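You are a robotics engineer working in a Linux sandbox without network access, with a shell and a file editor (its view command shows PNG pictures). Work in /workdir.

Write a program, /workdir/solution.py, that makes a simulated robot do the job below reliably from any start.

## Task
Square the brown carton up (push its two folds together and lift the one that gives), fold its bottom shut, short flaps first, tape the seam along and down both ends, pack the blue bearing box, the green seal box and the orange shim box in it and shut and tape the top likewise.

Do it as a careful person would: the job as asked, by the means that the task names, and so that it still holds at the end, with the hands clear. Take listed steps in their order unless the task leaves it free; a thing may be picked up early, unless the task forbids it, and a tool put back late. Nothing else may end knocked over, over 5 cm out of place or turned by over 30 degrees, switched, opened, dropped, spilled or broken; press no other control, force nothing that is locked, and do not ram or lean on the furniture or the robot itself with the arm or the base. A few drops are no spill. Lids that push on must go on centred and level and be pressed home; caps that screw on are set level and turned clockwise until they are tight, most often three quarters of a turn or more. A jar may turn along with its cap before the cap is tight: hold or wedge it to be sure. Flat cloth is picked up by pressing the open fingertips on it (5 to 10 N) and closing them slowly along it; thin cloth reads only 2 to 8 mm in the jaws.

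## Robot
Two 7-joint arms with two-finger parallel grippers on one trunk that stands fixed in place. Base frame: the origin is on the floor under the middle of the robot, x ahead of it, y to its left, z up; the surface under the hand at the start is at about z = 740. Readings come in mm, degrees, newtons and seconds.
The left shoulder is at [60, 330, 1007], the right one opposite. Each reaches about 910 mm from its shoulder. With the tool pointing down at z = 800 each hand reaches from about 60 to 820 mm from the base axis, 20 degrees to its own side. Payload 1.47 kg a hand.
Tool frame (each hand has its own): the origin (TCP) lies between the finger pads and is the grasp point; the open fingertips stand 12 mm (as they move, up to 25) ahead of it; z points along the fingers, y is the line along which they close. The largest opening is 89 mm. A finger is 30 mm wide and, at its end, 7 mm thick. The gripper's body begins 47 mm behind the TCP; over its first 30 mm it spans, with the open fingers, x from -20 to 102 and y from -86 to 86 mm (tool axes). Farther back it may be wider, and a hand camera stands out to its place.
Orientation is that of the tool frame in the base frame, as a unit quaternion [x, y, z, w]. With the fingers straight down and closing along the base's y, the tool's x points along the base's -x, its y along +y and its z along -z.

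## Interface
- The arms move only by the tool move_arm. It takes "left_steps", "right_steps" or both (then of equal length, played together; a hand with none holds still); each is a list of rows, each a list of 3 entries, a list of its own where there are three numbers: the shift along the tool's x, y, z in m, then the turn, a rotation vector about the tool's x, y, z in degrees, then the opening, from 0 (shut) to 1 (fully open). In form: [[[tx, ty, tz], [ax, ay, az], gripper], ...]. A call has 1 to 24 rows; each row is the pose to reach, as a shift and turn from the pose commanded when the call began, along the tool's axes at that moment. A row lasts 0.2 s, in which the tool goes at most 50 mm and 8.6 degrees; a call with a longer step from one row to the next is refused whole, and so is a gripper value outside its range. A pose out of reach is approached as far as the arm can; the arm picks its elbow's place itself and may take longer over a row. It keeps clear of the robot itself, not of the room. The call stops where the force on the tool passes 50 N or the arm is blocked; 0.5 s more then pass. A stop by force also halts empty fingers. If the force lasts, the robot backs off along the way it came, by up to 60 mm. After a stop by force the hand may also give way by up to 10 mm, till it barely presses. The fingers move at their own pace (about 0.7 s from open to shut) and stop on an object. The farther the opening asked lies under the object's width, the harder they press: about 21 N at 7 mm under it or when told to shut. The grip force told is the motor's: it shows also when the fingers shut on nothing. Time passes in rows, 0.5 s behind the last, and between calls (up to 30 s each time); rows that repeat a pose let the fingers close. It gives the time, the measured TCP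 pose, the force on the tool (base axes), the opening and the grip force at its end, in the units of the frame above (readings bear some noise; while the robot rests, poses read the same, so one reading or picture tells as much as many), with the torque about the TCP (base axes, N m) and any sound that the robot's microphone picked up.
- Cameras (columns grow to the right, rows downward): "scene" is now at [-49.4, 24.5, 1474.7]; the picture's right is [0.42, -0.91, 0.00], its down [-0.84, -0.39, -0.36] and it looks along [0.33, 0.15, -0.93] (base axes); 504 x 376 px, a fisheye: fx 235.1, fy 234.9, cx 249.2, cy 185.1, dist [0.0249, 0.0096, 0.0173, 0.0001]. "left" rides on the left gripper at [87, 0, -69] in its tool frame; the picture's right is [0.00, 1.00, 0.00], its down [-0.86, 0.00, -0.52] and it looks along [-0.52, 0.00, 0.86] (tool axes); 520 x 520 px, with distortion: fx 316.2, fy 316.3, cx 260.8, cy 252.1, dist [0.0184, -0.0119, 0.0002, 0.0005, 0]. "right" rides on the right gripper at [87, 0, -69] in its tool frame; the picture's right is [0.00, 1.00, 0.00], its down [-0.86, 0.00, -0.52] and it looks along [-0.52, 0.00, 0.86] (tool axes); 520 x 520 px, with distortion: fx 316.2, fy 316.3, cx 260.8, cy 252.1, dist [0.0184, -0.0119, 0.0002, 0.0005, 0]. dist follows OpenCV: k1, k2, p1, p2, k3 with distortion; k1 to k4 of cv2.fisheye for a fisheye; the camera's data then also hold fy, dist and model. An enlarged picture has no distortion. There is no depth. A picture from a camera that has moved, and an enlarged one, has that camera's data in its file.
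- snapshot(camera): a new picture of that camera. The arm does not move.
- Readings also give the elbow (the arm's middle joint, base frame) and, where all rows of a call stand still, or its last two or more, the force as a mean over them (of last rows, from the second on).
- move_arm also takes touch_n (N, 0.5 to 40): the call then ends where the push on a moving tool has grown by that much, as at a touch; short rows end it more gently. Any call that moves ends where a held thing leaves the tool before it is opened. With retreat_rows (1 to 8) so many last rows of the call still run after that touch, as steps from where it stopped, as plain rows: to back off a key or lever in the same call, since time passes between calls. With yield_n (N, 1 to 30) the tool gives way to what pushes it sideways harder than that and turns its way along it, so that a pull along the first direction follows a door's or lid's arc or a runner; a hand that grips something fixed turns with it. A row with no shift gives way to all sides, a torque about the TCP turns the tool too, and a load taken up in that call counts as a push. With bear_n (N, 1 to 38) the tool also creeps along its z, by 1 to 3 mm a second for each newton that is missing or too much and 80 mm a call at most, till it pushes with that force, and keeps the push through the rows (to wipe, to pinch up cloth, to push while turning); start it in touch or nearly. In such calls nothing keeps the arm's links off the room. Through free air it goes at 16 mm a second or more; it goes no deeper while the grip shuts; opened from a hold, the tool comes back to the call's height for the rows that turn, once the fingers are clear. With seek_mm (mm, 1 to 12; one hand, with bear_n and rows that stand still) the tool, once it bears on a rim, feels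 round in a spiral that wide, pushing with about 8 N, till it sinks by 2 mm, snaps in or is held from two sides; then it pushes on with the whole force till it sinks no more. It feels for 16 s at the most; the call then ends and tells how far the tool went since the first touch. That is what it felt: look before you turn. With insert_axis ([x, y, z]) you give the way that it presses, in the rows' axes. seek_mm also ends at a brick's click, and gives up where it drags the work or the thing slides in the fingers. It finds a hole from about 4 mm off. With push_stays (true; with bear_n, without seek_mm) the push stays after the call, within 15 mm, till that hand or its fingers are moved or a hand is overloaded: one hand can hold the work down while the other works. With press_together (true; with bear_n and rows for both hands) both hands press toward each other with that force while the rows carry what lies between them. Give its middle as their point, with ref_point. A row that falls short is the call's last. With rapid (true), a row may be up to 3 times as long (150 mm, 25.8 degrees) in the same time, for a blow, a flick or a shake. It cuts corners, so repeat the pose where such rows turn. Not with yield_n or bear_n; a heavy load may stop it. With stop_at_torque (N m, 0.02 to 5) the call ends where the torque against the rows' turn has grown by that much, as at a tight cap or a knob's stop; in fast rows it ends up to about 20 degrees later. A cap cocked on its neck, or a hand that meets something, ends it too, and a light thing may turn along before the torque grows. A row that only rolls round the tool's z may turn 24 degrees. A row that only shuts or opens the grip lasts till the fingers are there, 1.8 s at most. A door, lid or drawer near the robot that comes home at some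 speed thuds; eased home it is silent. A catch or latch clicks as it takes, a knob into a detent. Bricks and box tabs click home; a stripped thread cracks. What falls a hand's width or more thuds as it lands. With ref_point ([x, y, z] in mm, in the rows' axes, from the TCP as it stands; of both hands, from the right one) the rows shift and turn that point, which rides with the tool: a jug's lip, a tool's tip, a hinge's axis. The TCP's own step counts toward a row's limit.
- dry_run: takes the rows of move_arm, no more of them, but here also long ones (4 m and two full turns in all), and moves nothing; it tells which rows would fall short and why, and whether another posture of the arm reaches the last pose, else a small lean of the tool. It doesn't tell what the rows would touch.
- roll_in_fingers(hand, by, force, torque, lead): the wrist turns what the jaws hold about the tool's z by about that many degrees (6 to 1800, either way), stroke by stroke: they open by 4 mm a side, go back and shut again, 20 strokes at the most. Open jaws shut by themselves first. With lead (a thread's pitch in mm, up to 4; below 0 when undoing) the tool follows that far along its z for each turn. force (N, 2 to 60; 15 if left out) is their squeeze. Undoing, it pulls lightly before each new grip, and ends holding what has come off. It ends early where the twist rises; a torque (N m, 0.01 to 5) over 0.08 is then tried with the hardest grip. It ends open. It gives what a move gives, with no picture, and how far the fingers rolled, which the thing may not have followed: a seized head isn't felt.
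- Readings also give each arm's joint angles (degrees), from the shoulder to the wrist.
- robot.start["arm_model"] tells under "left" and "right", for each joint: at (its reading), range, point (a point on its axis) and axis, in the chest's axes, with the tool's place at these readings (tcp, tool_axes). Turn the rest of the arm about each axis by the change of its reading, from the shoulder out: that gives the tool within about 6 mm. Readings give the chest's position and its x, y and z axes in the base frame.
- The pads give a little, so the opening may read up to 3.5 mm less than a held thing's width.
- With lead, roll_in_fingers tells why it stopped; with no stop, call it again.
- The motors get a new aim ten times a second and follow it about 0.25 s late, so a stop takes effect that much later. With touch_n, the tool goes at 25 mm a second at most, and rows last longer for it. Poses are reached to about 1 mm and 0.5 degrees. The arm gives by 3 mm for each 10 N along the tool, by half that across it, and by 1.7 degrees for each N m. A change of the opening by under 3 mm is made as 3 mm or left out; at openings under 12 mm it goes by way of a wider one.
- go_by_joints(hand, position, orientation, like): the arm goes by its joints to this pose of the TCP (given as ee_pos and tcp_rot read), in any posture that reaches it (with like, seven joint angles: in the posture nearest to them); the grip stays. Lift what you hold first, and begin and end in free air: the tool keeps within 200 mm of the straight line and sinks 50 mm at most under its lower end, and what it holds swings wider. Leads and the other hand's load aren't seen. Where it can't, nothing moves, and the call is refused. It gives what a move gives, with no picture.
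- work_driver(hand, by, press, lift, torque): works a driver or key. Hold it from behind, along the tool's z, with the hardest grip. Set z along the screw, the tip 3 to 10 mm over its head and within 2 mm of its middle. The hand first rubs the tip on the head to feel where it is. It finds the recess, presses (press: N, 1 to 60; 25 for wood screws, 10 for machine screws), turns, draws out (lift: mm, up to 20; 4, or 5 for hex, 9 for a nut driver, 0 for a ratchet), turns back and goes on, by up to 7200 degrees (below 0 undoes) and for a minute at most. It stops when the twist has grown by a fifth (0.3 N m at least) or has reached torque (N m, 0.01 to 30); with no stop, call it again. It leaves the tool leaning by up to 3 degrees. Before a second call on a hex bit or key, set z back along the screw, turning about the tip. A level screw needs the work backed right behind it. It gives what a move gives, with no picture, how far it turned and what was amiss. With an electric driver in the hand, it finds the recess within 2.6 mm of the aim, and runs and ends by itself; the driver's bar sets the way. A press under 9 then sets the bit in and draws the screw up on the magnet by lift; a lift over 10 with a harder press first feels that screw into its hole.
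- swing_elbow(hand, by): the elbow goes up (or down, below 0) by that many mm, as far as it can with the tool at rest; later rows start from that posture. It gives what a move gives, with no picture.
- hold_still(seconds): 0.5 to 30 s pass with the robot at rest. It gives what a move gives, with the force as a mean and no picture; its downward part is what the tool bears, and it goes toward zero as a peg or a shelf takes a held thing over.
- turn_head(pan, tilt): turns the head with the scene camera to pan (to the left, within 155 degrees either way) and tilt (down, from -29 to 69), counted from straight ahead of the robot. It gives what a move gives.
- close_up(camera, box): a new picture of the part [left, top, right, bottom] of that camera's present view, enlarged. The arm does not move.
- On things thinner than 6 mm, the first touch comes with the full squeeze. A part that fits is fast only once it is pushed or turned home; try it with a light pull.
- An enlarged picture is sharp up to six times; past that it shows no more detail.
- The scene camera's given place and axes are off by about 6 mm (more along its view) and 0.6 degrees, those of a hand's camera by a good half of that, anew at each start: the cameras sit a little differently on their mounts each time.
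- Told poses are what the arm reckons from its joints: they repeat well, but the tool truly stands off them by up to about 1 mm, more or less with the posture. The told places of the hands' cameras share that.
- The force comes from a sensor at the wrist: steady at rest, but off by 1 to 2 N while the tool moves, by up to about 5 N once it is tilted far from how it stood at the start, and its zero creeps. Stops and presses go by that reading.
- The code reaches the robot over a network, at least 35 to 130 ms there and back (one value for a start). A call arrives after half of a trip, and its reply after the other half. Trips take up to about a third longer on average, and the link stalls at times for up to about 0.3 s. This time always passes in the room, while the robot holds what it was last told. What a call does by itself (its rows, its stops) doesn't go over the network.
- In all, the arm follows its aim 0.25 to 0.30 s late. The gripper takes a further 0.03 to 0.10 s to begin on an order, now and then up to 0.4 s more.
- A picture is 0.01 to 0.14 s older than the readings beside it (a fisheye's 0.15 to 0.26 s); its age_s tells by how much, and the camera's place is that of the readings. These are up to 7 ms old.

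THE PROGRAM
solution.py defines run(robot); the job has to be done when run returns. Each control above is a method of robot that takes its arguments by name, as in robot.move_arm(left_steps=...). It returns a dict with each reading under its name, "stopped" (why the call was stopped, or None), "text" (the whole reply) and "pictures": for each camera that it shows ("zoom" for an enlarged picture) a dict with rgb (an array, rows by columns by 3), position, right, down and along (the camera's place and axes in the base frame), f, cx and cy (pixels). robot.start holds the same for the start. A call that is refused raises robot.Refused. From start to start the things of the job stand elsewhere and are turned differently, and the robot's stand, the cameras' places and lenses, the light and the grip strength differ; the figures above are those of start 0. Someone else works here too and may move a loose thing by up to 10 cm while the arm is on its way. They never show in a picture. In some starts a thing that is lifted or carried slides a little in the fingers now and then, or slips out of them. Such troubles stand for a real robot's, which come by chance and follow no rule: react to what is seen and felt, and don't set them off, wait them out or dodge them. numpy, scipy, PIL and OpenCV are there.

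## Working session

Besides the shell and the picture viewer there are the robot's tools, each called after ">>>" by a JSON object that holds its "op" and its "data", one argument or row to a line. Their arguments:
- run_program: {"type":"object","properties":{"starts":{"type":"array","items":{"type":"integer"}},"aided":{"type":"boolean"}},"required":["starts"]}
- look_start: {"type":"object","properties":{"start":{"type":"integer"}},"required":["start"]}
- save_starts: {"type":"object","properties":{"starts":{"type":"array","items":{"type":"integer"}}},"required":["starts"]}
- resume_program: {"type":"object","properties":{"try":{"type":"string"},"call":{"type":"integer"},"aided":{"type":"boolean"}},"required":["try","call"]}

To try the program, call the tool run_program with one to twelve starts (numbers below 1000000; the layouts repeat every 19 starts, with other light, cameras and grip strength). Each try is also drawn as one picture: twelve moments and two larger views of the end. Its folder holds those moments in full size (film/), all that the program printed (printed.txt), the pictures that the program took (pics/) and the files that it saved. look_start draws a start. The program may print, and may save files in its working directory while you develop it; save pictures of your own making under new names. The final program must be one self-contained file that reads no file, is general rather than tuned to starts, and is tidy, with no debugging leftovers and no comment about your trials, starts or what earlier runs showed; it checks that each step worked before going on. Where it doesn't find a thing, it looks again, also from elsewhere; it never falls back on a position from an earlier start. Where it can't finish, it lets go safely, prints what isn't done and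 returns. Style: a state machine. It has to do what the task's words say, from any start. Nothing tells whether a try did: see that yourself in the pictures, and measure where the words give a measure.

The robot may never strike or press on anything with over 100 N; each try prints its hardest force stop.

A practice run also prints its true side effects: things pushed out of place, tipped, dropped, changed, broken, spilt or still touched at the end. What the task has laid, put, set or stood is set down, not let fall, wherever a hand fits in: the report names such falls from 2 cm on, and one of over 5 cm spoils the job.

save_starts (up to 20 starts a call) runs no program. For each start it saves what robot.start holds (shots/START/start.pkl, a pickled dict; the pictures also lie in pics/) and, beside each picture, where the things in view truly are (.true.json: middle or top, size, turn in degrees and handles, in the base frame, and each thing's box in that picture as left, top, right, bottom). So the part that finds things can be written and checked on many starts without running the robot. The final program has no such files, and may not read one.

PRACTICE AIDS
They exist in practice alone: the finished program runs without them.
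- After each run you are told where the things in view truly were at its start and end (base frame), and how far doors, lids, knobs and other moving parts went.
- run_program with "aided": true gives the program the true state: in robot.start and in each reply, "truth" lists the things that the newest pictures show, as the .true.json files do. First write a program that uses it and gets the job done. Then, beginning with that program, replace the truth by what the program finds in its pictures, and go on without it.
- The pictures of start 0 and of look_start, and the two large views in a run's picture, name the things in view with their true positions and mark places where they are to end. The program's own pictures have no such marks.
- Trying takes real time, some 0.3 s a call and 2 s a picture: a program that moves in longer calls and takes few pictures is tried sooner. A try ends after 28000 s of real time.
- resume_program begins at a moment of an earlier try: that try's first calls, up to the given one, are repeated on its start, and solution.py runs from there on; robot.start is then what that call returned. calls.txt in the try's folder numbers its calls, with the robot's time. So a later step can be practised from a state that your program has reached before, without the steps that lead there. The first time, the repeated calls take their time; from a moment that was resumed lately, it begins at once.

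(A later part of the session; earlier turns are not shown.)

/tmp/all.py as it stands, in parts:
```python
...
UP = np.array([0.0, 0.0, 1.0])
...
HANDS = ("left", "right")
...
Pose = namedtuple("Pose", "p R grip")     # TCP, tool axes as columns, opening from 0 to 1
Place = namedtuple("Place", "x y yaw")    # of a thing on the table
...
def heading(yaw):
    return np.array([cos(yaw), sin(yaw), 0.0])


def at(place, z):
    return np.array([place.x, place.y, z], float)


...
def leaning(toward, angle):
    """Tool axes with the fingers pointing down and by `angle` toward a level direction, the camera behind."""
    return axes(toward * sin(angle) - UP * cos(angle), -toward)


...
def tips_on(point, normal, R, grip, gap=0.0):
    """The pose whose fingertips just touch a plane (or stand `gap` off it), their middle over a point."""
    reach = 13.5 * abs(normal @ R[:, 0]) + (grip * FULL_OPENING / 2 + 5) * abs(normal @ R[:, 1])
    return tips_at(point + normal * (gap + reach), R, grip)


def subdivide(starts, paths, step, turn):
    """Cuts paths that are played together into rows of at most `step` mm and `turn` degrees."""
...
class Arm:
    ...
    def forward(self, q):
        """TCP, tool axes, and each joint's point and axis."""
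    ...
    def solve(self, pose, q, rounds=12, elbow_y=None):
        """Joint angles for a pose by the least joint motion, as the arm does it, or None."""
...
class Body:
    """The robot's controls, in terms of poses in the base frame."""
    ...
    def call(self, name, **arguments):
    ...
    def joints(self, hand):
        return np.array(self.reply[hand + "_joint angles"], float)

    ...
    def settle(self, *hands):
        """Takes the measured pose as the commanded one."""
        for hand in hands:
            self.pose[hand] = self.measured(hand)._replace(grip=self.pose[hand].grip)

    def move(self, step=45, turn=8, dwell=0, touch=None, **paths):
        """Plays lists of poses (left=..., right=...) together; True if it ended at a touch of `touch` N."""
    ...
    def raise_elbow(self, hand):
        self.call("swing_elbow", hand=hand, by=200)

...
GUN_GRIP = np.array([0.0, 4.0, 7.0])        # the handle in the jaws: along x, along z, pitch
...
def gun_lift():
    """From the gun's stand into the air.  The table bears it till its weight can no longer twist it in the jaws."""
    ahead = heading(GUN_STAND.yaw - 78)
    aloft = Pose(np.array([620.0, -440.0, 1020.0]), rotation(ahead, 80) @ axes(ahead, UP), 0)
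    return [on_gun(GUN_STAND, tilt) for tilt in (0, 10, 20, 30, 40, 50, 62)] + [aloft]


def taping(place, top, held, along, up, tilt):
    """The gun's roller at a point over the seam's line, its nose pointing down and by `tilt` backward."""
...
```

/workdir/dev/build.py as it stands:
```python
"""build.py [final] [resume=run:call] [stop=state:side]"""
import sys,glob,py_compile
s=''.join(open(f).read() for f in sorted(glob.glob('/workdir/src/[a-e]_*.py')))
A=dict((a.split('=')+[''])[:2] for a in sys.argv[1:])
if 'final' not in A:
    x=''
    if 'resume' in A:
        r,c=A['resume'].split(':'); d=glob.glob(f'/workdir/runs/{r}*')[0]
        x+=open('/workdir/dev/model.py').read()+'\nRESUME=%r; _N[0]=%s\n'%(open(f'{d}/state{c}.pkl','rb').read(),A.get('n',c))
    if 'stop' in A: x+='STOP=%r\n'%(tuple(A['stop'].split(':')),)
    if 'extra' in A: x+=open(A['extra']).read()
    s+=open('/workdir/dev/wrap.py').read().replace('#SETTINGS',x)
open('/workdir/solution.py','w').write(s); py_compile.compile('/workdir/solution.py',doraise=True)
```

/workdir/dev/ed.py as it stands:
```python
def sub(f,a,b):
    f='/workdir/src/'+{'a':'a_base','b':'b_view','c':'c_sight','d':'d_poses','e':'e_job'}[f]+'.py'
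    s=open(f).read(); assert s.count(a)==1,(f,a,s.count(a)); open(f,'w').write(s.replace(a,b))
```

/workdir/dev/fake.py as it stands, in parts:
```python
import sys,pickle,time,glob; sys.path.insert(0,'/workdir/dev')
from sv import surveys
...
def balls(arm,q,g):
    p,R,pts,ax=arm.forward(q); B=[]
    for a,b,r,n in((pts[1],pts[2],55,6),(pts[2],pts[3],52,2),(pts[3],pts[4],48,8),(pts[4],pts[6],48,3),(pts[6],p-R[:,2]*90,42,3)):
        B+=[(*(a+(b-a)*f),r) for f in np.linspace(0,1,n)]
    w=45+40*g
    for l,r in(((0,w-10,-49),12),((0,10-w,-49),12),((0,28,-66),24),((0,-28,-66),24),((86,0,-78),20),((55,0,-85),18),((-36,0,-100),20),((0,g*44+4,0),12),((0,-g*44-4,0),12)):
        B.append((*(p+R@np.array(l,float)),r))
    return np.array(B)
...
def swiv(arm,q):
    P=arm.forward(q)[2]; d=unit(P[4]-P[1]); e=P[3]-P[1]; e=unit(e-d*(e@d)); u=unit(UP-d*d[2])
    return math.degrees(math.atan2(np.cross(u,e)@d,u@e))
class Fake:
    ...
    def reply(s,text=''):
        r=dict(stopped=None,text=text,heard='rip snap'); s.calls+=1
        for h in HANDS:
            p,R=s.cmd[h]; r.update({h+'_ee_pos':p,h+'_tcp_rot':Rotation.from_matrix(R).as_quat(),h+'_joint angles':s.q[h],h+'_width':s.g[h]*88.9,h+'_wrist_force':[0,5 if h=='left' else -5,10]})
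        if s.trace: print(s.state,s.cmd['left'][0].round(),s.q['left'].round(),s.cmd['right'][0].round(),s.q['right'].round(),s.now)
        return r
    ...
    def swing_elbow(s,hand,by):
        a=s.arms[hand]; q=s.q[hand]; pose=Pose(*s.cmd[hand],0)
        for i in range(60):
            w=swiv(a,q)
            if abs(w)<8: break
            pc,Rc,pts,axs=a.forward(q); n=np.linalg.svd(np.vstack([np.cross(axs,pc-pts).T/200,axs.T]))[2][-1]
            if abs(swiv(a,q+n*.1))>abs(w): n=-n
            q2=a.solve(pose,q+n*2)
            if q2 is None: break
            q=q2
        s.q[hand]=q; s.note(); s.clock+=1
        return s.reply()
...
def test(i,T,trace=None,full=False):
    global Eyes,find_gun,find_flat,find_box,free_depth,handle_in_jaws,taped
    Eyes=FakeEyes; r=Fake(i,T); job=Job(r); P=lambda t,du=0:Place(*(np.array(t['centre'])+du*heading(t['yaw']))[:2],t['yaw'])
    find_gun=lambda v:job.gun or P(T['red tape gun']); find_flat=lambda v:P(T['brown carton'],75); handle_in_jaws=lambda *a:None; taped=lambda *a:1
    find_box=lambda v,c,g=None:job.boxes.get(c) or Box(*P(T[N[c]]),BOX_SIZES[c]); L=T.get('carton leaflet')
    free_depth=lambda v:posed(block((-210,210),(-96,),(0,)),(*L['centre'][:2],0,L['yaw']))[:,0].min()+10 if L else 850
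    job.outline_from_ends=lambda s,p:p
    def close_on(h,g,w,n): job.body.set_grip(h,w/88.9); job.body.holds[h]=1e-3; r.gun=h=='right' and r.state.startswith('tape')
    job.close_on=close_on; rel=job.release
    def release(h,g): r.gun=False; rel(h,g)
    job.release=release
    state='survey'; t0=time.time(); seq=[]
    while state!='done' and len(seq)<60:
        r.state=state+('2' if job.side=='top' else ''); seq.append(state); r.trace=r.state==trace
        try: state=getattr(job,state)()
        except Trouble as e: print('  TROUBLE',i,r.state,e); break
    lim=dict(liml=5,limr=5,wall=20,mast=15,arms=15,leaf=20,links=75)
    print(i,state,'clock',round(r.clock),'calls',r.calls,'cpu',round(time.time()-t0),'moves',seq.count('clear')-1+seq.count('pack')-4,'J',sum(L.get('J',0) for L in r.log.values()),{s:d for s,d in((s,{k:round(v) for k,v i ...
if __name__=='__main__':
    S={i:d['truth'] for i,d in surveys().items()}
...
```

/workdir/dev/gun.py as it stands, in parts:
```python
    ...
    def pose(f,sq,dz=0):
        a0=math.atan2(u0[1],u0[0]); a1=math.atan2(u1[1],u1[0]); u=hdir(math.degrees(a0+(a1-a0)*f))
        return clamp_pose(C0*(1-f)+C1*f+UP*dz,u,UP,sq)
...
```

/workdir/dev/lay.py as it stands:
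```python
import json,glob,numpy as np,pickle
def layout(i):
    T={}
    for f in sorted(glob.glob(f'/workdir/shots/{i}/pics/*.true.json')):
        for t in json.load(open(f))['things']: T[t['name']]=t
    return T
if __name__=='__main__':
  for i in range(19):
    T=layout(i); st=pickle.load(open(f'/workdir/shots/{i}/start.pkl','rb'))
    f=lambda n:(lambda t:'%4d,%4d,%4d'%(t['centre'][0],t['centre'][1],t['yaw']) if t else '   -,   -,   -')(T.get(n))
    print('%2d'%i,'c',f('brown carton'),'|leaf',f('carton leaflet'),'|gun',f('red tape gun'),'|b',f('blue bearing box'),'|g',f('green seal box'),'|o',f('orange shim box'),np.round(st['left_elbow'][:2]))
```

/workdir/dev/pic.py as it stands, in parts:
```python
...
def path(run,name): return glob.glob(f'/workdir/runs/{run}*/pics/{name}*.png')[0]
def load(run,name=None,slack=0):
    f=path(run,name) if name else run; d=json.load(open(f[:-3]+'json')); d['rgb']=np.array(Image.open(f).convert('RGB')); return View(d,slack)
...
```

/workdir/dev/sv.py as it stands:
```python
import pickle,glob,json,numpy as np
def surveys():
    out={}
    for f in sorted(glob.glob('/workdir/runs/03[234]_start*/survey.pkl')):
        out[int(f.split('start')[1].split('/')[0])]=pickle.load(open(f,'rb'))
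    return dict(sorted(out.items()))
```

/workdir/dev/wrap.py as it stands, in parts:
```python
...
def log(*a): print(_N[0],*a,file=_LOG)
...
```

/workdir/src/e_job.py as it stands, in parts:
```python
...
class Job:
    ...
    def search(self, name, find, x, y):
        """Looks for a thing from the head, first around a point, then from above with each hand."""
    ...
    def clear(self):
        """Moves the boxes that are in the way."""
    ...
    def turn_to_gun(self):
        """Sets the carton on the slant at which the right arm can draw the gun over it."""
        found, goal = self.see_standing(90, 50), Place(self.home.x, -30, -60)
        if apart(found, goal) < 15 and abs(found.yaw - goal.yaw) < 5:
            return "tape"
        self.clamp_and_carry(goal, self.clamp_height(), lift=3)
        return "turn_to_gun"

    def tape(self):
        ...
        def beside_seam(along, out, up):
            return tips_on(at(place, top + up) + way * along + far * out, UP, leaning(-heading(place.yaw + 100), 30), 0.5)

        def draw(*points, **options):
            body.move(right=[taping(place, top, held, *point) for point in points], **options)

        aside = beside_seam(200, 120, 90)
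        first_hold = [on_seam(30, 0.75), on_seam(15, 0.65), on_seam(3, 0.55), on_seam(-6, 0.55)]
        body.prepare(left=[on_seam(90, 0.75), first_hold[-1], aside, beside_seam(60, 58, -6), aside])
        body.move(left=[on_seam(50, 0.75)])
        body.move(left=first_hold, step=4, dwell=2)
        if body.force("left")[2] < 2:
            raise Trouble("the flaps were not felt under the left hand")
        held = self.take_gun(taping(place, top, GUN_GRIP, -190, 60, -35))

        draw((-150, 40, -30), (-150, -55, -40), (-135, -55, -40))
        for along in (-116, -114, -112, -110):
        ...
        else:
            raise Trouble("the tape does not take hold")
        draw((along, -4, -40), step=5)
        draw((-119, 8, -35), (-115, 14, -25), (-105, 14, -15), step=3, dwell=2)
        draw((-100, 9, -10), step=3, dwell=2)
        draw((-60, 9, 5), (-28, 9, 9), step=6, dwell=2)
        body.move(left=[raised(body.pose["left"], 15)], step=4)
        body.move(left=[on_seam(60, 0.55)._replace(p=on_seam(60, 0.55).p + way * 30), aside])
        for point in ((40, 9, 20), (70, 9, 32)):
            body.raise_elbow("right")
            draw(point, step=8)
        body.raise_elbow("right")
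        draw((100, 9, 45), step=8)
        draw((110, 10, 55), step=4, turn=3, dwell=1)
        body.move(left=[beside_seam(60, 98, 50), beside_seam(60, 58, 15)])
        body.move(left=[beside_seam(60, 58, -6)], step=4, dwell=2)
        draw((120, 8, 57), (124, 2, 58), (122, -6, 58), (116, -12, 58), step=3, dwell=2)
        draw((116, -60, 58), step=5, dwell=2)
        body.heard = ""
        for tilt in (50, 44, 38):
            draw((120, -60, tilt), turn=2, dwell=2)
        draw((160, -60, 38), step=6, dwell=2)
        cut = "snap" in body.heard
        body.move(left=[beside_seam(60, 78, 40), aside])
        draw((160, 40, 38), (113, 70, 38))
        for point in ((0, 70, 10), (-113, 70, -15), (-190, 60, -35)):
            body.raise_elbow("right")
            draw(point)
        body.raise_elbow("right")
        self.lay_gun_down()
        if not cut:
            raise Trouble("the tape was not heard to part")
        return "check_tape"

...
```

```bash
cd /workdir && python3 dev/fake.py 14 tape | cut -c1-200 | sed -E 's/ +/ /g; s/\. / /g; s/\.\]/]/g' | awk 'NR<14 || NR>22' | cut -d']' -f3-
```

```text
 [ 602 -214 1012] [-1 22 7 81 16 85 63] {'liml': 38}
 [ 602 -214 1012] [-1 22 7 81 16 85 63] {'liml': 39}
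 [ 602 -214 1012] [-1 22 7 81 16 85 63] {'liml': 41}
 [ 562 -566 978] [-17 16 -13 96 11 69 87] {'liml': 41}
 [ 584 -527 818] [-14 27 -9 107 16 46 87] {'liml': 41}
 [ 584 -527 773] [-15 32 -8 107 17 41 85] {'liml': 41}
 [ 584 -527 773] [-15 32 -8 107 17 41 85] {'liml': 41}
 [ 584 -527 773] [-15 32 -8 107 17 41 85] {'liml': 41}
 [ 584 -527 773] [-15 32 -8 107 17 41 85] {'liml': 41}
 [ 589 -508 864] [-44 38 31 143 11 -67 71] {'liml': 41, 'limr': 28}
 [ 653 -311 1105] [-45 22 27 117 -71 -55 71] {'liml': 41, 'limr': 40}
 [ 653 -311 1105] [-40 21 21 117 -70 -57 72] {'liml': 41, 'limr': 38}
 [ 631 -273 978] [-35 34 22 130 -55 -65 48] {'liml': 41, 'limr': 30}
 [ 508 -60 1109] [-19 -12 48 154 -2 -49 1] {'limr': 27, 'wall': 30}
 [ 508 -60 1109] [-15 -11 45 154 -1 -49 -1] {'limr': 27, 'wall': 30}
 [ 456 30 1107] [-24 -7 81 147 37 -51 -34] {'limr': 34, 'wall': 30}
 [ 456 30 1107] [-24 -7 81 147 37 -51 -34] {'limr': 34, 'wall': 30}
 [ 422 89 1096] [-41 -26 103 140 48 -43 -37] {'limr': 41, 'wall': 30}
 [ 422 89 1096] [-69 -11 137 137 53 -55 -54] {'limr': 38, 'wall': 30}
 [ 388 147 1076] [-65 -25 139 126 65 -53 -68] {'limr': 36, 'wall': 30}
 [ 371 177 1056] [-64 -34 140 119 72 -53 -78] {'limr': 35, 'wall': 30, 'mast': 59}
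 [ 371 177 1056] [-64 -34 140 119 72 -53 -78] {'limr': 35, 'mast': 59, 'arms': 41}
 [ 371 177 1056] [-64 -34 140 119 72 -53 -78] {'limr': 35, 'mast': 59, 'arms': 35}
 [ 365 188 1027] [-65 -39 142 117 73 -53 -77] {'limr': 33, 'mast': 46, 'arms': 43}
 [365 188 979] [-67 -46 144 117 71 -55 -70] {'limr': 31, 'mast': 33, 'arms': 55}
 [372 175 997] [-68 -41 144 121 68 -55 -62] {'limr': 31, 'mast': 50, 'arms': 50}
 [ 380 162 1009] [-68 -36 143 125 64 -55 -55] {'limr': 32, 'arms': 45}
 [ 388 147 1019] [-70 -32 143 129 60 -56 -49] {'limr': 32, 'arms': 41}
 [ 368 182 1019] [-68 -36 145 120 68 -54 -55] {'limr': 30, 'mast': 59, 'arms': 56}
 [ 368 182 1019] [-68 -36 145 120 68 -54 -55] {'limr': 30, 'wall': 30, 'mast': 59}
 [ 392 141 1149] [-63 -14 138 121 71 -51 -78] {'limr': 37, 'wall': 30, 'arms': 59}
 [ 392 141 1149] [-70 -13 146 120 70 -53 -80] {'limr': 29, 'wall': 30, 'arms': 59}
 [ 492 -33 1170] [-79 22 135 144 42 -48 -56] {'limr': 37, 'wall': 30}
 [ 492 -33 1170] [-104 17 154 146 36 -42 -43] {'limr': 21, 'wall': 30}
 [ 588 -199 1153] [-92 43 112 146 1 -29 -25] {'limr': 35, 'wall': 30}
 [ 588 -199 1153] [-118 8 114 138 -51 -45 43] {'limr': 43, 'wall': 30}
 [ 653 -311 1105] [-154 -33 121 113 -56 -82 89] {'limr': 13, 'wall': 30}
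 [ 653 -311 1105] [-182 -21 158 115 -65 -68 79] {'limr': -7, 'wall': 30}
 [ 589 -508 864] [-175 -35 157 144 2 -64 105] {'limr': 0, 'wall': 30}

 [ 582 -526 817] [-175 -28 146 138 -31 -30 131] {'limr': 0, 'wall': 30}
 TROUBLE 14 tape a pose was out of reach
14 tape clock 251 calls 120 cpu 3 moves -3 J 5 {'survey': {'wall': -4}, 'fold_short': {'links': 72}, 'fold_long': {'links': 47}, 'tape': {'links': 64, 'limr': -7}}
```

```bash
cd /workdir && cat > dev/tp.py <<'E'
import sys; sys.path.insert(0,'/workdir/dev'); V=sys.argv[1:]; sys.argv=['x']
exec(open('/workdir/dev/fake.py').read().split("if __name__")[0])
def trial(x,y,top,var,near=8):
    r=Fake(14,{}); b=Body(r); r.state='a'; place=Place(x,y,-60)
    r.q['left']=np.array([17,14,-20,90,23,100,36.]); r.q['right']=np.array([-14,27,-9,107,16,46,87.])
    for h in HANDS: r.cmd[h]=r.arms[h].forward(r.q[h])[:2]
    b.reply=r.reply(); b.settle(*HANDS)
    draw=lambda *P:b.move(right=[taping(place,top,GUN_GRIP,*p) for p in P]); up=lambda:b.raise_elbow('right')
    way, far = -heading(place.yaw), heading(place.yaw + 90)
    def beside(along,out,u): return tips_on(at(place, top + u) + way * along + far * out, UP, leaning(-heading(place.yaw + 115), 27), 0.5)
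    try:
        b.move(left=[beside(200,120,90)])
        lift=gun_lift(); ready=taping(place,top,GUN_GRIP,-190,60,-35); b.move(right=lift[:1]); up(); b.move(right=lift[1:]+[ready]); up(); q0=b.joints('right')
        draw((-150,40,-30),(-150,-55,-40),(-116,-55,-40),(-116,-4,-40),(-100,9,-10),(-60,9,5),(-28,9,9))
        for p in((40,9,20),(70,9,32),(100,9,45)): up(); draw(p)
        draw((110,10,55)); b.move(left=[beside(60,98,50),beside(60,58,-6)]); draw((124,2,58),(116,-60,58)); qf=b.joints('right'); draw((120,-60,38),(160,-60,38)); b.move(left=[beside(60,78,40),beside(200,120,90)])
        draw((160,40,38),(113,70,38))
        pts=((0,70,10),(-113,70,-15),(-190,60,-35))
        if var=='all':
            for p in pts: up(); draw(p)
            up()
        if var=='none': draw(*pts)
        if var=='last': draw(*pts); up()
        if var=='first': up(); draw(*pts)
        if var=='pos':
            for p in pts:
                if b.joints('right')[2]<90: up()
                draw(p)
        qr=b.joints('right'); b.move(right=lift[::-1]); res='ok'
    except Trouble as e: res='FAIL'; qr=qf=b.joints('right')
    L=r.log['a']; return '%s %s lim%d links%d mast%d arms%d r(%d,%d,%d)'%(res,'+' if qf[1]>0 else '-',L['limr'],L['links'],L['mast'],L['arms'],*qr[:3])
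if __name__=='__main__':
  import io,contextlib
  for var in V:
    print(var)
    for top in(914,843):
      for x in(463,495):
        with contextlib.redirect_stdout(io.StringIO()): o=[trial(x,y,top,var) for y in(-40,-25,-10,5)]
        print(' ',top,x,*o,sep=' | ')
E
(python3 dev/tp.py none last > /tmp/o1 & python3 dev/tp.py first pos > /tmp/o2; wait); cat /tmp/o1 /tmp/o2
```

```text
none
  | 914 | 463 | ok + lim1 links69 mast107 arms69 r(85,-62,-89) | ok + lim4 links69 mast107 arms69 r(87,-54,-93) | ok + lim7 links67 mast106 arms67 r(90,-46,-96) | ok + lim10 links51 mast105 arms51 r(98,-30,-108)
  | 914 | 495 | ok + lim5 links59 mast130 arms59 r(16,28,-46) | ok - lim0 links60 mast36 arms60 r(-86,67,104) | ok + lim11 links60 mast127 arms60 r(18,25,-44) | ok + lim13 links58 mast125 arms58 r(19,23,-41)
  | 843 | 463 | ok + lim5 links104 mast103 arms89 r(2,27,-29) | ok + lim8 links104 mast104 arms89 r(4,26,-28) | ok + lim9 links92 mast103 arms89 r(5,25,-26) | ok + lim11 links75 mast102 arms75 r(5,24,-24)
  | 843 | 495 | ok + lim8 links94 mast128 arms89 r(-5,30,-18) | ok + lim10 links95 mast128 arms89 r(-4,28,-17) | ok + lim12 links94 mast125 arms89 r(-3,28,-16) | ok + lim14 links83 mast122 arms83 r(-2,27,-15)
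last
  | 914 | 463 | FAIL - lim1 links69 mast107 arms69 r(160,-22,-173) | FAIL - lim4 links69 mast107 arms69 r(155,-22,-170) | FAIL - lim4 links67 mast106 arms67 r(155,-22,-170) | FAIL - lim4 links51 mast105 arms51 r(155,-22,-170)
  | 914 | 495 | ok + lim5 links59 mast130 arms59 r(-4,21,-21) | ok - lim11 links60 mast36 arms60 r(-85,58,85) | ok + lim11 links60 mast127 arms60 r(0,20,-22) | ok + lim13 links58 mast125 arms58 r(3,19,-23)
  | 843 | 463 | ok + lim5 links104 mast103 arms89 r(-6,25,-18) | ok + lim8 links104 mast104 arms89 r(-4,24,-18) | ok + lim9 links92 mast103 arms89 r(-2,24,-18) | ok + lim11 links75 mast102 arms75 r(0,23,-19)
  | 843 | 495 | ok + lim8 links94 mast128 arms89 r(-7,29,-16) | ok + lim10 links95 mast128 arms89 r(-6,28,-15) | ok + lim12 links94 mast125 arms89 r(-3,28,-16) | ok + lim14 links83 mast122 arms83 r(-2,27,-15)
first
  | 914 | 463 | ok + lim1 links69 mast107 arms69 r(84,-64,-85) | ok + lim4 links69 mast107 arms69 r(86,-60,-86) | ok + lim7 links67 mast106 arms67 r(88,-56,-88) | ok + lim10 links51 mast105 arms51 r(90,-50,-91)
  | 914 | 495 | ok + lim5 links59 mast130 arms59 r(22,32,-55) | ok - lim0 links60 mast36 arms60 r(-86,67,102) | ok + lim11 links60 mast127 arms60 r(25,28,-52) | ok + lim13 links58 mast125 arms58 r(25,25,-49)
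  | 843 | 463 | ok + lim5 links104 mast103 arms89 r(5,28,-32) | ok + lim8 links104 mast104 arms89 r(6,27,-31) | ok + lim9 links92 mast103 arms89 r(7,26,-29) | ok + lim11 links75 mast102 arms75 r(9,25,-29)
  | 843 | 495 | ok + lim8 links94 mast128 arms89 r(-3,30,-21) | ok + lim10 links95 mast128 arms89 r(-2,29,-20) | ok + lim12 links94 mast125 arms89 r(0,28,-19) | ok + lim14 links83 mast122 arms83 r(0,27,-18)
pos
  | 914 | 463 | ok + lim1 links69 mast107 arms69 r(18,22,-47) | ok + lim4 links69 mast107 arms69 r(20,21,-48) | ok + lim7 links67 mast106 arms67 r(24,20,-49) | ok + lim10 links51 mast105 arms51 r(27,19,-50)
  | 914 | 495 | ok + lim5 links59 mast130 arms59 r(22,32,-55) | ok - lim0 links60 mast36 arms60 r(-86,67,104) | ok + lim11 links60 mast127 arms60 r(25,28,-52) | ok + lim13 links58 mast125 arms58 r(25,25,-49)
  | 843 | 463 | ok + lim5 links104 mast103 arms89 r(5,28,-32) | ok + lim8 links104 mast104 arms89 r(6,27,-31) | ok + lim9 links92 mast103 arms89 r(7,26,-29) | ok + lim11 links75 mast102 arms75 r(9,25,-29)
  | 843 | 495 | ok + lim8 links94 mast128 arms89 r(-3,30,-21) | ok + lim10 links95 mast128 arms89 r(-2,29,-20) | ok + lim12 links94 mast125 arms89 r(0,28,-19) | ok + lim14 links83 mast122 arms83 r(0,27,-18)
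```

```bash
cd /workdir && python3 - <<'E'
s=open('dev/fake.py').read()
s=s.replace("a=s.arms[hand]; q=s.q[hand]; pose=Pose(*s.cmd[hand],0)","a=s.arms[hand]; q=s.q[hand]; pose=Pose(*s.cmd[hand],0); z0=a.forward(q)[2][3,2]").replace("if abs(w)<8: break","if abs(w)<8 or a.forward(q)[2][3,2]>z0+by: break")
open('dev/fake.py','w').write(s)
s=open('dev/tp.py').read()
s=s.replace("for p in((40,9,20),(70,9,32),(100,9,45)): up(); draw(p)","""for p in((40,9,20),(70,9,32),(100,9,45)):
            if not var.startswith('neg'): up()
            draw(p)
        if var.startswith('neg') and int(var[3:]): b.call('swing_elbow',hand='right',by=int(var[3:]))""").replace("if var=='none':","if var=='none' or var.startswith('neg'):").replace("r(%d,%d,%d)'%(res,'+' if qf[1]>0 else '-',L['limr'],L['links'],L['mast'],L['arms'],*qr[:3])","f(%d,%d,%d) r(%d,%d,%d)'%(res,'+' if qf[1]>0 else '-',L['limr'],L['links'],L['mast'],L['arms'],*qf[:3],*qr[:3])").replace("b.move(left=[beside(200,120,90)])\n        lift","b.move(left=[beside(200,120,90)]); r.log.clear()\n        lift")
open('dev/tp.py','w').write(s)
E
(python3 dev/tp.py neg0 > /tmp/o1 & python3 dev/tp.py neg40 > /tmp/o2; wait); cat /tmp/o1 /tmp/o2; python3 -c "
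import pickle;print(pickle.load(open('/workdir/shots/14/start.pkl','rb'))['arm_model']['right']['range'])"
```

```text
neg0
  | 914 | 463 | ok - lim16 links69 mast1 arms69 f(-27,-87,94) r(-4,16,-22) | ok - lim16 links69 mast-6 arms69 f(-29,-87,95) r(-2,15,-21) | ok - lim16 links69 mast-13 arms69 f(-30,-88,96) r(0,14,-21) | ok - lim16 links69 mast-19 arms69 f(-32,-89,96) r(1,13,-20)
  | 914 | 495 | ok - lim16 links59 mast-11 arms59 f(-35,-81,104) r(1,23,-28) | ok - lim16 links60 mast-25 arms60 f(-38,-81,106) r(3,21,-27) | ok + lim3 links60 mast144 arms60 f(49,52,42) r(1,20,-23) | ok + lim5 links49 mast146 arms49 f(52,53,40) r(-1,18,-16)
  | 843 | 463 | ok + lim0 links104 mast111 arms89 f(59,55,30) r(-12,24,-12) | ok + lim0 links102 mast117 arms89 f(58,57,31) r(-18,23,-3) | ok + lim1 links86 mast119 arms86 f(60,58,30) r(-18,22,0) | ok + lim3 links70 mast121 arms70 f(63,59,29) r(-17,22,1)
  | 843 | 495 | ok + lim2 links94 mast137 arms89 f(56,55,28) r(-21,28,0) | ok + lim4 links95 mast139 arms89 f(58,56,27) r(-21,27,1) | ok + lim6 links94 mast140 arms89 f(60,57,26) r(-20,26,2) | ok + lim8 links78 mast140 arms78 f(62,58,24) r(-20,26,4)
neg40
  | 914 | 463 | ok - lim12 links69 mast-20 arms69 f(-29,-87,103) r(94,-35,-109) | ok - lim14 links69 mast-28 arms69 f(-29,-94,100) r(28,25,-58) | ok - lim16 links68 mast-42 arms68 f(-41,-71,114) r(23,20,-48) | ok - lim16 links60 mast-40 arms60 f(-45,-69,118) r(17,16,-39)
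  | 914 | 495 | ok - lim16 links60 mast-22 arms60 f(-41,-70,113) r(7,24,-35) | ok - lim16 links59 mast-15 arms59 f(-48,-62,121) r(5,22,-29) | ok + lim11 links60 mast117 arms60 f(69,43,15) r(29,31,-58) | ok + lim12 links61 mast115 arms61 f(71,45,14) r(27,27,-52)
  | 843 | 463 | ok + lim5 links104 mast99 arms89 f(73,50,12) r(9,30,-37) | ok + lim6 links104 mast98 arms89 f(75,51,11) r(10,28,-36) | ok + lim7 links93 mast97 arms89 f(76,53,10) r(10,26,-33) | ok + lim8 links76 mast95 arms76 f(78,54,9) r(10,25,-30)
  | 843 | 495 | ok + lim10 links94 mast123 arms89 f(70,50,11) r(0,31,-26) | ok + lim11 links95 mast122 arms89 f(71,52,11) r(0,30,-23) | ok + lim12 links94 mast119 arms89 f(72,53,10) r(0,28,-21) | ok + lim13 links84 mast116 arms84 f(74,55,9) r(1,28,-20)
[[-175.0, 175.0], [-116.0, 118.0], [-175.0, 175.0], [-3.0, 181.0], [-175.0, 175.0], [-95.0, 178.0], [-175.0, 175.0]]
```

```bash
cd /workdir && python3 - <<'E'
s=open('dev/fake.py').read()
s=s.replace("if abs(w)<8 or a.forward(q)[2][3,2]>z0+by: break","if (abs(w)<8 and by>0) or abs(a.forward(q)[2][3,2]-z0)>abs(by): break").replace("if abs(swiv(a,q+n*.1))>abs(w): n=-n","if (abs(swiv(a,q+n*.1))>abs(w))==(by>0): n=-n")
open('dev/fake.py','w').write(s)
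s=open('dev/tp.py').read()
a=s.index("        lift=gun_lift()"); b=s.index("        qr=b.joints")
s=s[:a]+"""        s0,s1,s2,s3,s4=map(int,var.split(',')); sw=lambda by:by and b.call('swing_elbow',hand='right',by=by)
        lift=gun_lift(); ready=taping(place,top,GUN_GRIP,-190,60,-35); b.move(right=lift[:1]); sw(s0); b.move(right=lift[1:]+[ready]); sw(s1); q0=b.joints('right')
        draw((-150,40,-30),(-150,-55,-40),(-116,-55,-40),(-116,-4,-40),(-100,9,-10),(-60,9,5),(-28,9,9),(40,9,20),(70,9,32)); sw(s2); draw((100,9,45)); sw(s3)
        draw((110,10,55)); b.move(left=[beside(60,98,50),beside(60,58,-6)]); draw((124,2,58),(116,-60,58)); qf=b.joints('right'); draw((120,-60,38),(160,-60,38)); b.move(left=[beside(60,78,40),beside(200,120,90)])
        draw((160,40,38),(113,70,38)); sw(s4)
        draw((0,70,10),(-113,70,-15),(-190,60,-35))
"""+s[b:]
s=s.replace("(-40,-25,-10,5)","(-25,-10,5)").replace("f(%d,%d,%d) r(%d,%d,%d)","s(%d,%d,%d) f(%d,%d,%d) r(%d,%d,%d)").replace("*qf[:3]","*q0[:3],*qf[:3]").replace("mast%d arms%d","").replace(",L['mast'],L['arms']","")
open('dev/tp.py','w').write(s)
E
(python3 dev/tp.py 200,0,0,200,-40 200,-20,200,200,-50 > /tmp/o1 & python3 dev/tp.py 200,-20,0,200,-50 200,-40,200,200,-70 > /tmp/o2; wait); cat /tmp/o1 /tmp/o2
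```

```text
200,0,0,200,-40
  | 914 | 463 | ok - lim14 links69  s(-46,15,26) f(-46,-60,123) r(28,25,-58) | ok - lim16 links68  s(-45,15,27) f(-48,-61,124) r(23,20,-48) | FAIL - lim5 links62  s(-44,14,28) f(-54,-8,46) r(-54,-8,46)
  | 914 | 495 | ok - lim14 links60  s(-44,21,27) f(-79,-42,158) r(5,22,-29) | ok - lim10 links60  s(-43,20,28) f(-83,-43,162) r(1,20,-23) | ok + lim0 links61  s(-42,19,28) f(71,45,14) r(-75,80,113)
  | 843 | 463 | ok + lim0 links104  s(-41,24,21) f(76,51,10) r(-88,81,101) | ok + lim0 links93  s(-39,24,22) f(77,53,10) r(-86,81,100) | ok + lim0 links76  s(-38,23,23) f(77,54,10) r(-84,80,99)
  | 843 | 495 | ok + lim0 links95  s(-39,29,22) f(71,52,11) r(-84,79,97) | ok + lim0 links94  s(-38,28,23) f(73,53,10) r(-82,78,96) | ok + lim0 links84  s(-37,27,24) f(74,55,9) r(-79,78,96)
200,-20,200,200,-50
  | 914 | 463 | ok - lim13 links69  s(-79,28,64) f(-76,-41,159) r(29,26,-59) | ok - lim11 links69  s(-78,27,65) f(-78,-43,161) r(24,20,-49) | ok - lim10 links61  s(-78,27,67) f(-79,-45,162) r(18,16,-40)
  | 914 | 495 | ok - lim12 links60  s(-70,31,59) f(-81,-41,160) r(4,22,-29) | ok - lim10 links60  s(-70,30,59) f(-82,-43,162) r(1,20,-22) | ok - lim9 links61  s(-69,30,61) f(-83,-45,163) r(-2,18,-16)
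  | 843 | 463 | ok + lim0 links104  s(-67,33,51) f(75,51,11) r(-88,83,103) | ok + lim0 links93  s(-66,33,52) f(76,53,10) r(-85,84,102) | ok + lim0 links76  s(-64,32,53) f(77,54,10) r(-83,84,102)
  | 843 | 495 | ok + lim0 links95  s(-62,37,49) f(71,51,11) r(-83,80,99) | ok + lim0 links94  s(-61,37,50) f(73,53,10) r(-81,81,99) | ok + lim0 links84  s(-59,36,50) f(74,55,9) r(-79,81,98)
200,-20,0,200,-50
  | 914 | 463 | FAIL - lim7 links69  s(-79,28,64) f(-63,-9,53) r(-63,-9,53) | FAIL - lim6 links69  s(-78,27,65) f(-68,-11,59) r(-68,-11,59) | FAIL - lim5 links69  s(-78,27,67) f(-75,-14,67) r(-75,-14,67)
  | 914 | 495 | ok - lim16 links59  s(-70,31,59) f(-48,-62,120) r(1,21,-25) | ok - lim16 links60  s(-70,30,59) f(-51,-62,123) r(0,20,-22) | ok - lim16 links61  s(-69,30,61) f(-54,-61,126) r(-3,18,-15)
  | 843 | 463 | ok + lim0 links104  s(-67,33,51) f(75,51,12) r(-88,83,102) | ok + lim0 links93  s(-66,33,52) f(76,53,10) r(-85,84,102) | ok + lim0 links76  s(-64,32,53) f(77,54,10) r(-83,84,102)
  | 843 | 495 | ok + lim0 links95  s(-62,37,49) f(71,52,11) r(-83,81,99) | ok + lim0 links94  s(-61,37,50) f(73,53,9) r(-81,81,99) | ok + lim0 links84  s(-59,36,50) f(74,55,9) r(-79,81,99)
200,-40,200,200,-70
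  | 914 | 463 | ok - lim13 links69  s(-85,36,73) f(-76,-41,160) r(28,26,-58) | ok - lim12 links69  s(-85,35,75) f(-77,-43,161) r(23,20,-48) | FAIL - lim5 links62  s(-84,35,76) f(-65,-10,57) r(-65,-10,57)
  | 914 | 495 | ok - lim11 links60  s(-77,38,68) f(-81,-41,161) r(4,22,-28) | ok - lim11 links60  s(-77,38,70) f(-82,-43,161) r(0,20,-22) | ok - lim9 links61  s(-76,38,71) f(-83,-45,163) r(-3,18,-15)
  | 843 | 463 | ok + lim-2 links104  s(-75,41,61) f(75,51,11) r(-86,86,105) | ok + lim-1 links93  s(-74,40,62) f(76,53,10) r(-84,88,105) | ok + lim-1 links76  s(-73,40,64) f(77,54,10) r(-81,89,105)
  | 843 | 495 | ok + lim0 links95  s(-69,43,58) f(71,52,11) r(-82,84,103) | ok + lim0 links94  s(-69,44,60) f(73,53,9) r(-79,85,103) | ok + lim0 links84  s(-67,43,60) f(74,55,9) r(-77,86,103)
```

```bash
cd /workdir && python3 - <<'E'
s=open('dev/tp.py').read()
s=s.replace("b.move(right=lift[:1]); sw(s0);","b.move(right=lift[:1]); a=r.arms['right']; r.q['right']=a.solve(lift[0],r.q['right'],60,s0); b.reply=r.reply(); qs=r.q['right'];")
s=s.replace("b.move(right=lift[::-1]); res='ok'","b.move(right=lift[::-1]); res='ok'; qe=b.joints('right')").replace("qr=qf=b.joints","qe=qr=qf=b.joints").replace("return '%s %s","return '%d>%d '%(qs[0],qe[0])+'%s %s").replace("(-25,-10,5)","(-25,0)")
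open('dev/tp.py','w').write(s)
E
(python3 dev/tp.py -330,0,0,0,0 -290,0,0,0,0 -290,0,0,200,0 > /tmp/o1 & python3 dev/tp.py -250,0,0,0,0 -250,0,0,200,0 -210,0,0,0,0  > /tmp/o2; wait); cat /tmp/o1 /tmp/o2
```

```text
-330,0,0,0,0
-250,0,0,0,0Traceback (most recent call last):
  File "/workdir/dev/tp.py", line 28, in <module>
    with contextlib.redirect_stdout(io.StringIO()): o=[trial(x,y,top,var) for y in(-25,0)]
                                                       ~~~~~^^^^^^^^^^^^^
  File "/workdir/dev/tp.py", line 21, in trial
    L=r.log['a']; return '%d>%d '%(qs[0],qe[0])+'%s %s lim%d links%d  s(%d,%d,%d) f(%d,%d,%d) r(%d,%d,%d)'%(res,'+' if qf[1]>0 else '-',L['limr'],L['links'],*q0[:3],*qf[:3],*qr[:3])
                                                                                                                                                              ^^
UnboundLocalError: cannot access local variable 'q0' where it is not associated with a value
Traceback (most recent call last):
  File "/workdir/dev/tp.py", line 28, in <module>
    with contextlib.redirect_stdout(io.StringIO()): o=[trial(x,y,top,var) for y in(-25,0)]
                                                       ~~~~~^^^^^^^^^^^^^
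  File "/workdir/dev/tp.py", line 21, in trial
    L=r.log['a']; return '%d>%d '%(qs[0],qe[0])+'%s %s lim%d links%d  s(%d,%d,%d) f(%d,%d,%d) r(%d,%d,%d)'%(res,'+' if qf[1]>0 else '-',L['limr'],L['links'],*q0[:3],*qf[:3],*qr[:3])
                                                                                                                                                              ^^
UnboundLocalError: cannot access local variable 'q0' where it is not associated with a value
```

```bash
cd /workdir && cat > dev/tp.py <<'E'
import sys; sys.path.insert(0,'/workdir/dev'); V=sys.argv[1:]; sys.argv=['x']
exec(open('/workdir/dev/fake.py').read().split("if __name__")[0])
def trial(x,y,top,var):
    r=Fake(14,{}); b=Body(r); r.state='a'; place=Place(x,y,-60)
    r.q['left']=np.array([17,14,-20,90,23,100,36.]); r.q['right']=np.array([-14,27,-9,107,16,46,87.])
    for h in HANDS: r.cmd[h]=r.arms[h].forward(r.q[h])[:2]
    b.reply=r.reply(); b.settle(*HANDS); a=r.arms['right']
    T=lambda *P:[taping(place,top,GUN_GRIP,*p) for p in P]; draw=lambda *P:b.move(right=T(*P)); up=lambda:b.raise_elbow('right')
    way, far = -heading(place.yaw), heading(place.yaw + 90)
    def beside(along,out,u): return tips_on(at(place, top + u) + way * along + far * out, UP, leaning(-heading(place.yaw + 115), 27), 0.5)
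    b.move(left=[beside(200,120,90)]); r.log.clear()
    try:
        lift=gun_lift(); ready=taping(place,top,GUN_GRIP,-190,60,-35); b.move(right=lift[:1]); up(); b.move(right=lift[1:]+[ready]); up()
        draw((-150,40,-30),(-150,-55,-40),(-116,-55,-40),(-116,-4,-40),(-105,14,-15))
        P={'old':((-100,9,-10),(-60,9,5),(-28,9,9),(40,9,20),(70,9,32),(100,9,45)),'low':((-100,9,-15),(-60,9,-22),(-28,9,-22),(40,9,-15),(70,9,15),(100,9,45))}[var[:3]]
        m=99
        for i,p in enumerate(P):
            if str(i) in var[3:]: up()
            draw(p); m=min(m,b.joints('right')[1])
        draw((110,10,55)); b.move(left=[beside(60,98,50),beside(60,58,-6)]); draw((124,2,58),(116,-60,58)); qf=b.joints('right'); draw((120,-60,38),(160,-60,38)); b.move(left=[beside(60,78,40),beside(200,120,90)])
    except Trouble: return 'FAIL'
    o=''
    for P in(((160,30,38),(150,30,-50),(-150,30,-50)),((160,30,38),(100,30,20),(-60,30,5)),((160,70,38),(0,70,10),(-113,70,-15)),((160,70,38),(0,130,10),(-113,130,-15))):
        q=b.joints('right'); w=99
        for ps in subdivide([b.pose['right']],[T(*P)+[ready]],16,3)[0]:
            q=a.solve(ps,q,25)
            if q is None: break
            w=min(w,np.minimum(q-a.low,a.high-q).min())
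        o+=' -' if q is None else ' %d(%d,%d,%d)'%(w,*q[:3])
    L=r.log['a']; return 'q1min%d lim%d links%d mast%d f(%d,%d,%d) '%(m,L['limr'],L['links'],L['mast'],*qf[:3])+o
import io,contextlib
for var in V:
    print(var)
    for top,x,y in((914,463,-25),(914,463,-5),(914,480,-15),(914,495,-25),(914,495,-5),(843,463,-15),(843,495,-15)):
        with contextlib.redirect_stdout(io.StringIO()): o=trial(x,y,top,var)
        print(' ',top,x,y,o)
E
(python3 dev/tp.py old345 old012345 > /tmp/o1 & python3 dev/tp.py low345 low012345  > /tmp/o2; wait); cat /tmp/o1 /tmp/o2
```

```text
old345
  914 463 -25 q1min-25 lim4 links69 mast111 f(58,46,33)  9(-36,14,15) 9(7,17,-32) 9(88,-53,-94) 9(86,-66,-77)
  914 463 -5 q1min-23 lim8 links62 mast108 f(64,46,27)  12(-25,13,6) 12(11,16,-33) 12(94,-36,-103) 12(89,-63,-78)
  914 480 -15 q1min-16 lim8 links64 mast121 f(60,46,29)  12(-31,16,12) 12(2,18,-24) 12(27,27,-55) 12(90,-63,-81)
  914 495 -25 q1min-11 lim8 links60 mast132 f(56,45,30)  13(-36,20,17) 13(-5,20,-18) 13(17,26,-45) 13(92,-64,-83)
  914 495 -5 q1min-8 lim11 links61 mast129 f(62,46,25)  16(-28,18,11) 16(-1,19,-18) 16(18,24,-42) 16(94,-61,-85)
  843 463 -15 q1min4 lim9 links101 mast104 f(72,53,15)  9(-14,23,-5) 12(-6,23,-14) 12(4,25,-27) 12(99,-48,-110)
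  843 495 -15 q1min8 lim11 links96 mast126 f(69,53,14)  13(-18,27,0) 14(-12,27,-7) 14(-3,28,-17) 13(17,35,-42)
old012345
  914 463 -25 q1min-19 lim4 links69 mast111 f(58,46,33)  8(-37,15,16) 8(7,17,-32) 8(88,-53,-94) 8(86,-65,-77)
  914 463 -5 q1min-17 lim8 links62 mast108 f(64,46,27)  12(-24,13,5) 12(11,16,-34) 12(94,-37,-102) 12(89,-64,-78)
  914 480 -15 q1min-14 lim8 links64 mast121 f(60,46,29)  12(-32,16,13) 12(1,18,-24) 12(27,27,-55) 12(90,-63,-81)
  914 495 -25 q1min-11 lim8 links60 mast132 f(56,45,30)  13(-36,20,17) 13(-5,20,-18) 13(17,26,-45) 13(92,-64,-83)
  914 495 -5 q1min-8 lim11 links61 mast129 f(62,46,25)  16(-28,18,11) 16(-1,19,-18) 16(18,24,-42) 16(94,-61,-85)
  843 463 -15 q1min4 lim9 links101 mast104 f(72,53,15)  9(-14,23,-5) 12(-6,23,-14) 12(4,25,-27) 12(99,-48,-110)
  843 495 -15 q1min8 lim11 links96 mast126 f(69,53,14)  13(-18,27,0) 14(-12,27,-7) 14(-3,28,-17) 13(17,35,-42)
low345
  914 463 -25 q1min-44 lim16 links69 mast-29 f(-42,-64,119)  0(-143,-35,108) 23(-5,15,-18) 14(29,26,-59) 32(86,-65,-79)
  914 463 -5 q1min-47 lim16 links69 mast-32 f(-46,-64,121)  2(-139,-33,108) 25(-9,13,-10) 21(22,19,-46) 33(88,-62,-81)
  914 480 -15 q1min-49 lim16 links64 mast-35 f(-42,-73,113)  9(-103,-58,73) 27(-16,16,-4) 23(11,20,-35) 35(90,-62,-84)
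  914 495 -25 q1min-5 lim2 links60 mast143 f(47,51,43)  5(-87,63,95) 5(-86,68,105) 5(5,22,-29) 5(92,-63,-86)
  914 495 -5 q1min-3 lim5 links60 mast144 f(51,52,39)  8(-84,58,90) 8(-24,18,7) 8(1,19,-22) 8(95,-59,-89)
  843 463 -15 q1min10 lim5 links99 mast113 f(66,55,23)  7(-30,23,11) 7(-18,22,-1) 7(-5,23,-15) 7(25,35,-52)
  843 495 -15 q1min13 lim8 links96 mast134 f(64,55,21)  11(-31,27,14) 11(-22,27,4) 11(-12,27,-7) 11(10,32,-33)
low012345
  914 463 -25 q1min-44 lim16 links69 mast-29 f(-42,-64,119)  0(-143,-35,108) 23(-5,15,-18) 14(29,26,-59) 32(86,-65,-79)
  914 463 -5 q1min-47 lim16 links69 mast-32 f(-46,-64,121)  2(-139,-33,108) 25(-9,13,-10) 21(22,19,-46) 33(88,-62,-81)
  914 480 -15 q1min-49 lim16 links64 mast-35 f(-42,-73,113)  9(-103,-58,73) 27(-16,16,-4) 23(11,20,-35) 35(90,-62,-84)
  914 495 -25 q1min-5 lim2 links60 mast143 f(47,51,43)  5(-87,63,95) 5(-86,68,105) 5(5,22,-29) 5(92,-63,-86)
  914 495 -5 q1min-3 lim5 links60 mast144 f(51,52,39)  8(-84,58,90) 8(-24,18,7) 8(1,19,-22) 8(95,-59,-89)
  843 463 -15 q1min10 lim5 links99 mast113 f(66,55,23)  7(-30,23,11) 7(-18,22,-1) 7(-5,23,-15) 7(25,35,-52)
  843 495 -15 q1min13 lim8 links96 mast134 f(64,55,21)  11(-31,27,14) 11(-22,27,4) 11(-12,27,-7) 11(10,32,-33)
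```

```bash
cd /workdir && python3 - <<'E'
exec(open('/workdir/dev/ed.py').read())
sub('e','Place(self.home.x, -30, -60)','Place(self.home.x, -10, -60)')
sub('e','''        for point in ((0, 70, 10), (-113, 70, -15), (-190, 60, -35)):
            body.raise_elbow("right")
            draw(point)
        body.raise_elbow("right")
''','''        body.raise_elbow("right")
''')
sub('e','''        draw((160, 40, 38), (113, 70, 38))''','''        draw((160, 36, 38), (100, 36, 20), (-60, 36, 5), (-190, 60, -35))''')
sub('e','''        for point in ((40, 9, 20), (70, 9, 32)):
            body.raise_elbow("right")
            draw(point, step=8)
        body.raise_elbow("right")
        draw((100, 9, 45), step=8)
''','''        for point in ((5, 9, 14), (40, 9, 20), (70, 9, 32), (100, 9, 45)):
            body.raise_elbow("right")
            draw(point, step=8)
''')
sub('e','leaning(-heading(place.yaw + 100), 30), 0.5)','leaning(-heading(place.yaw + 110), 26), 0.5)')
s=open('src/e_job.py').read().replace('beside_seam(60,','beside_seam(70,'); open('src/e_job.py','w').write(s)
s=open('dev/fake.py').read()
s=s.replace("    w=45+40*g\n","    B=[(*b[:3],b[3]+(8 if 6<=i<=9 else 0)) for i,b in enumerate(B)]\n    w=45+40*g\n").replace("links=75","links=64").replace("s.log.items()) if d}","s.log.items()) if d and s[:4] not in('fold','surv')}")
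open('dev/fake.py','w').write(s)
E
python3 dev/fake.py | cut -c1-300;  python3 dev/fake.py 15 tape | cut -c1-200 | sed -E 's/ +/ /g; s/\. / /g; s/\.\]/]/g' | grep -E "leaf': [0-9][,}]|leaf': 1[0-9]|wall': [0-9][,}]"
```

```text
0 done clock 626 calls 285 cpu 11 moves 2 J 17 {'survey': {'wall': -2}, 'fold_long': {'links': 47}, 'fold_long2': {'links': 47}}
1 done clock 586 calls 265 cpu 12 moves 0 J 16 {'survey': {'wall': -78}, 'fold_long': {'links': 47}, 'fold_long2': {'links': 47}}
2 done clock 631 calls 286 cpu 11 moves 2 J 18 {'survey': {'wall': 8}, 'fold_long': {'links': 47}, 'fold_long2': {'links': 47}}
3 done clock 587 calls 265 cpu 9 moves 0 J 16 {'survey': {'wall': -48}, 'fold_long': {'links': 47}, 'fold_long2': {'links': 47}}
4 done clock 588 calls 266 cpu 6 moves 0 J 15 {'survey': {'wall': -45}, 'fold_long': {'links': 47}, 'fold_long2': {'links': 47}}
5 done clock 628 calls 285 cpu 9 moves 2 J 18 {'survey': {'wall': 3}, 'fold_long': {'links': 47}, 'fold_long2': {'links': 47}}
6 done clock 608 calls 275 cpu 11 moves 1 J 17 {'survey': {'wall': 11}, 'fold_long': {'links': 47}, 'fold_long2': {'links': 47}}
7 done clock 599 calls 275 cpu 10 moves 1 J 13 {'survey': {'wall': 2}, 'fold_long': {'links': 47}, 'fold_long2': {'links': 47}}
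8 done clock 606 calls 276 cpu 10 moves 1 J 15 {'survey': {'wall': -34}, 'fold_long': {'links': 47}, 'fold_long2': {'links': 47}}
9 done clock 602 calls 273 cpu 9 moves 0 J 16 {'survey': {'wall': -1}, 'fold_long': {'links': 47}, 'fold_long2': {'links': 47}}
10 done clock 626 calls 284 cpu 10 moves 1 J 16 {'survey': {'wall': -3}, 'fold_long': {'links': 47}, 'fold_long2': {'links': 47}}
11 done clock 605 calls 274 cpu 9 moves 1 J 17 {'survey': {'wall': 5}, 'fold_long': {'links': 47}, 'fold_long2': {'links': 47}}
12 done clock 602 calls 274 cpu 6 moves 1 J 13 {'survey': {'wall': 11}, 'fold_long': {'links': 47}, 'fold_long2': {'links': 47}}
13 done clock 638 calls 294 cpu 10 moves 3 J 15 {'survey': {'wall': -2}, 'fold_long': {'links': 47}, 'fold_long2': {'links': 47}}
14 done clock 599 calls 274 cpu 11 moves 1 J 15 {'survey': {'wall': -4}, 'fold_long': {'links': 47}, 'fold_long2': {'links': 47}}
15 done clock 632 calls 282 cpu 10 moves 1 J 23 {'survey': {'wall': 4}, 'stand': {'wall': 17}, 'fold_long': {'links': 47}, 'tape': {'leaf': 2}, 'turn_upright': {'wall': 12}, 'set_on_bottom': {'wall': 13}, 'fold_long2': {'links': 47}, 'tape2': {'leaf': 2}}
16 done clock 610 calls 277 cpu 11 moves 1 J 17 {'survey': {'wall': 12}, 'fold_long': {'links': 47}, 'pack2': {'wall': 17}, 'fold_long2': {'links': 47}}
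17 done clock 631 calls 286 cpu 9 moves 2 J 17 {'survey': {'wall': -2}, 'fold_long': {'links': 47}, 'fold_long2': {'links': 47}}
18 done clock 630 calls 287 cpu 6 moves 2 J 18 {'square': {'wall': 15}, 'fold_long': {'links': 47}, 'pack2': {'wall': 20}, 'fold_long2': {'links': 47}}
tape [442 46 934] [-19 -14 53 139 42 33 122] [ 589 -508 864] [-46 38 33 143 11 -67 69] {'liml': 42, 'limr': 28, 'leaf': 9}
tape [ 484 231 1031] [-21 4 23 103 19 90 50] [ 589 -508 864] [ -2 34 -15 144 4 -64 100] {'limr': 31, 'wall': 26, 'leaf': 9}
15 done clock 632 calls 282 cpu 10 moves 1 J 23 {'survey': {'wall': 4}, 'stand': {'wall': 17}, 'fold_long': {'links': 47}, 'tape': {'leaf': 2}, 'turn_upright': {'wall': 12}, 'set_on_bottom': {'wall': 
```

```bash
cd /workdir && sed -i "s/ if d and s\[:4\] not in('fold','surv')}/ if d}/; s/for s,L in r.log.items()) if d}/for s,L in r.log.items()) if d and s[:4] not in('fold','surv')}/" dev/fake.py; grep -c "not in('fold'" dev/fake.py; python3 dev/build.py resume=037:104; cat > dev/lg.py <<'E'
"""lg.py [run] [from] [to] : the log, without joint angles unless q is given; 's' = states and findings only"""
import sys,glob,re
A=sys.argv[1:]; q='q' in A; s='s' in A; A=[a for a in A if a not in('q','s')]
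for d in sorted(glob.glob(f'/workdir/runs/{A[0]}*')):
    lo,hi=(int(A[1]) if len(A)>1 else 0),(int(A[2]) if len(A)>2 else 9999); print('==',d.split('/')[-1])
    for l in open(d+'/log.txt'):
        if not lo<=int(l.split()[0])<=hi: continue
        l=re.sub(r' +',' ',l.rstrip()).replace('right hand out of reach, approached as far as the arm can: row 1','') if ' sw ' in l else re.sub(r' +',' ',l.rstrip())
        if s and l.split()[1] in('mo','go','sw') and not re.search('WALL|limit|blocked|reach|meet',l): continue
        print((l if q else re.sub(r' q\([^)]*\)','',l))[:230])
E
```

```text
1
```

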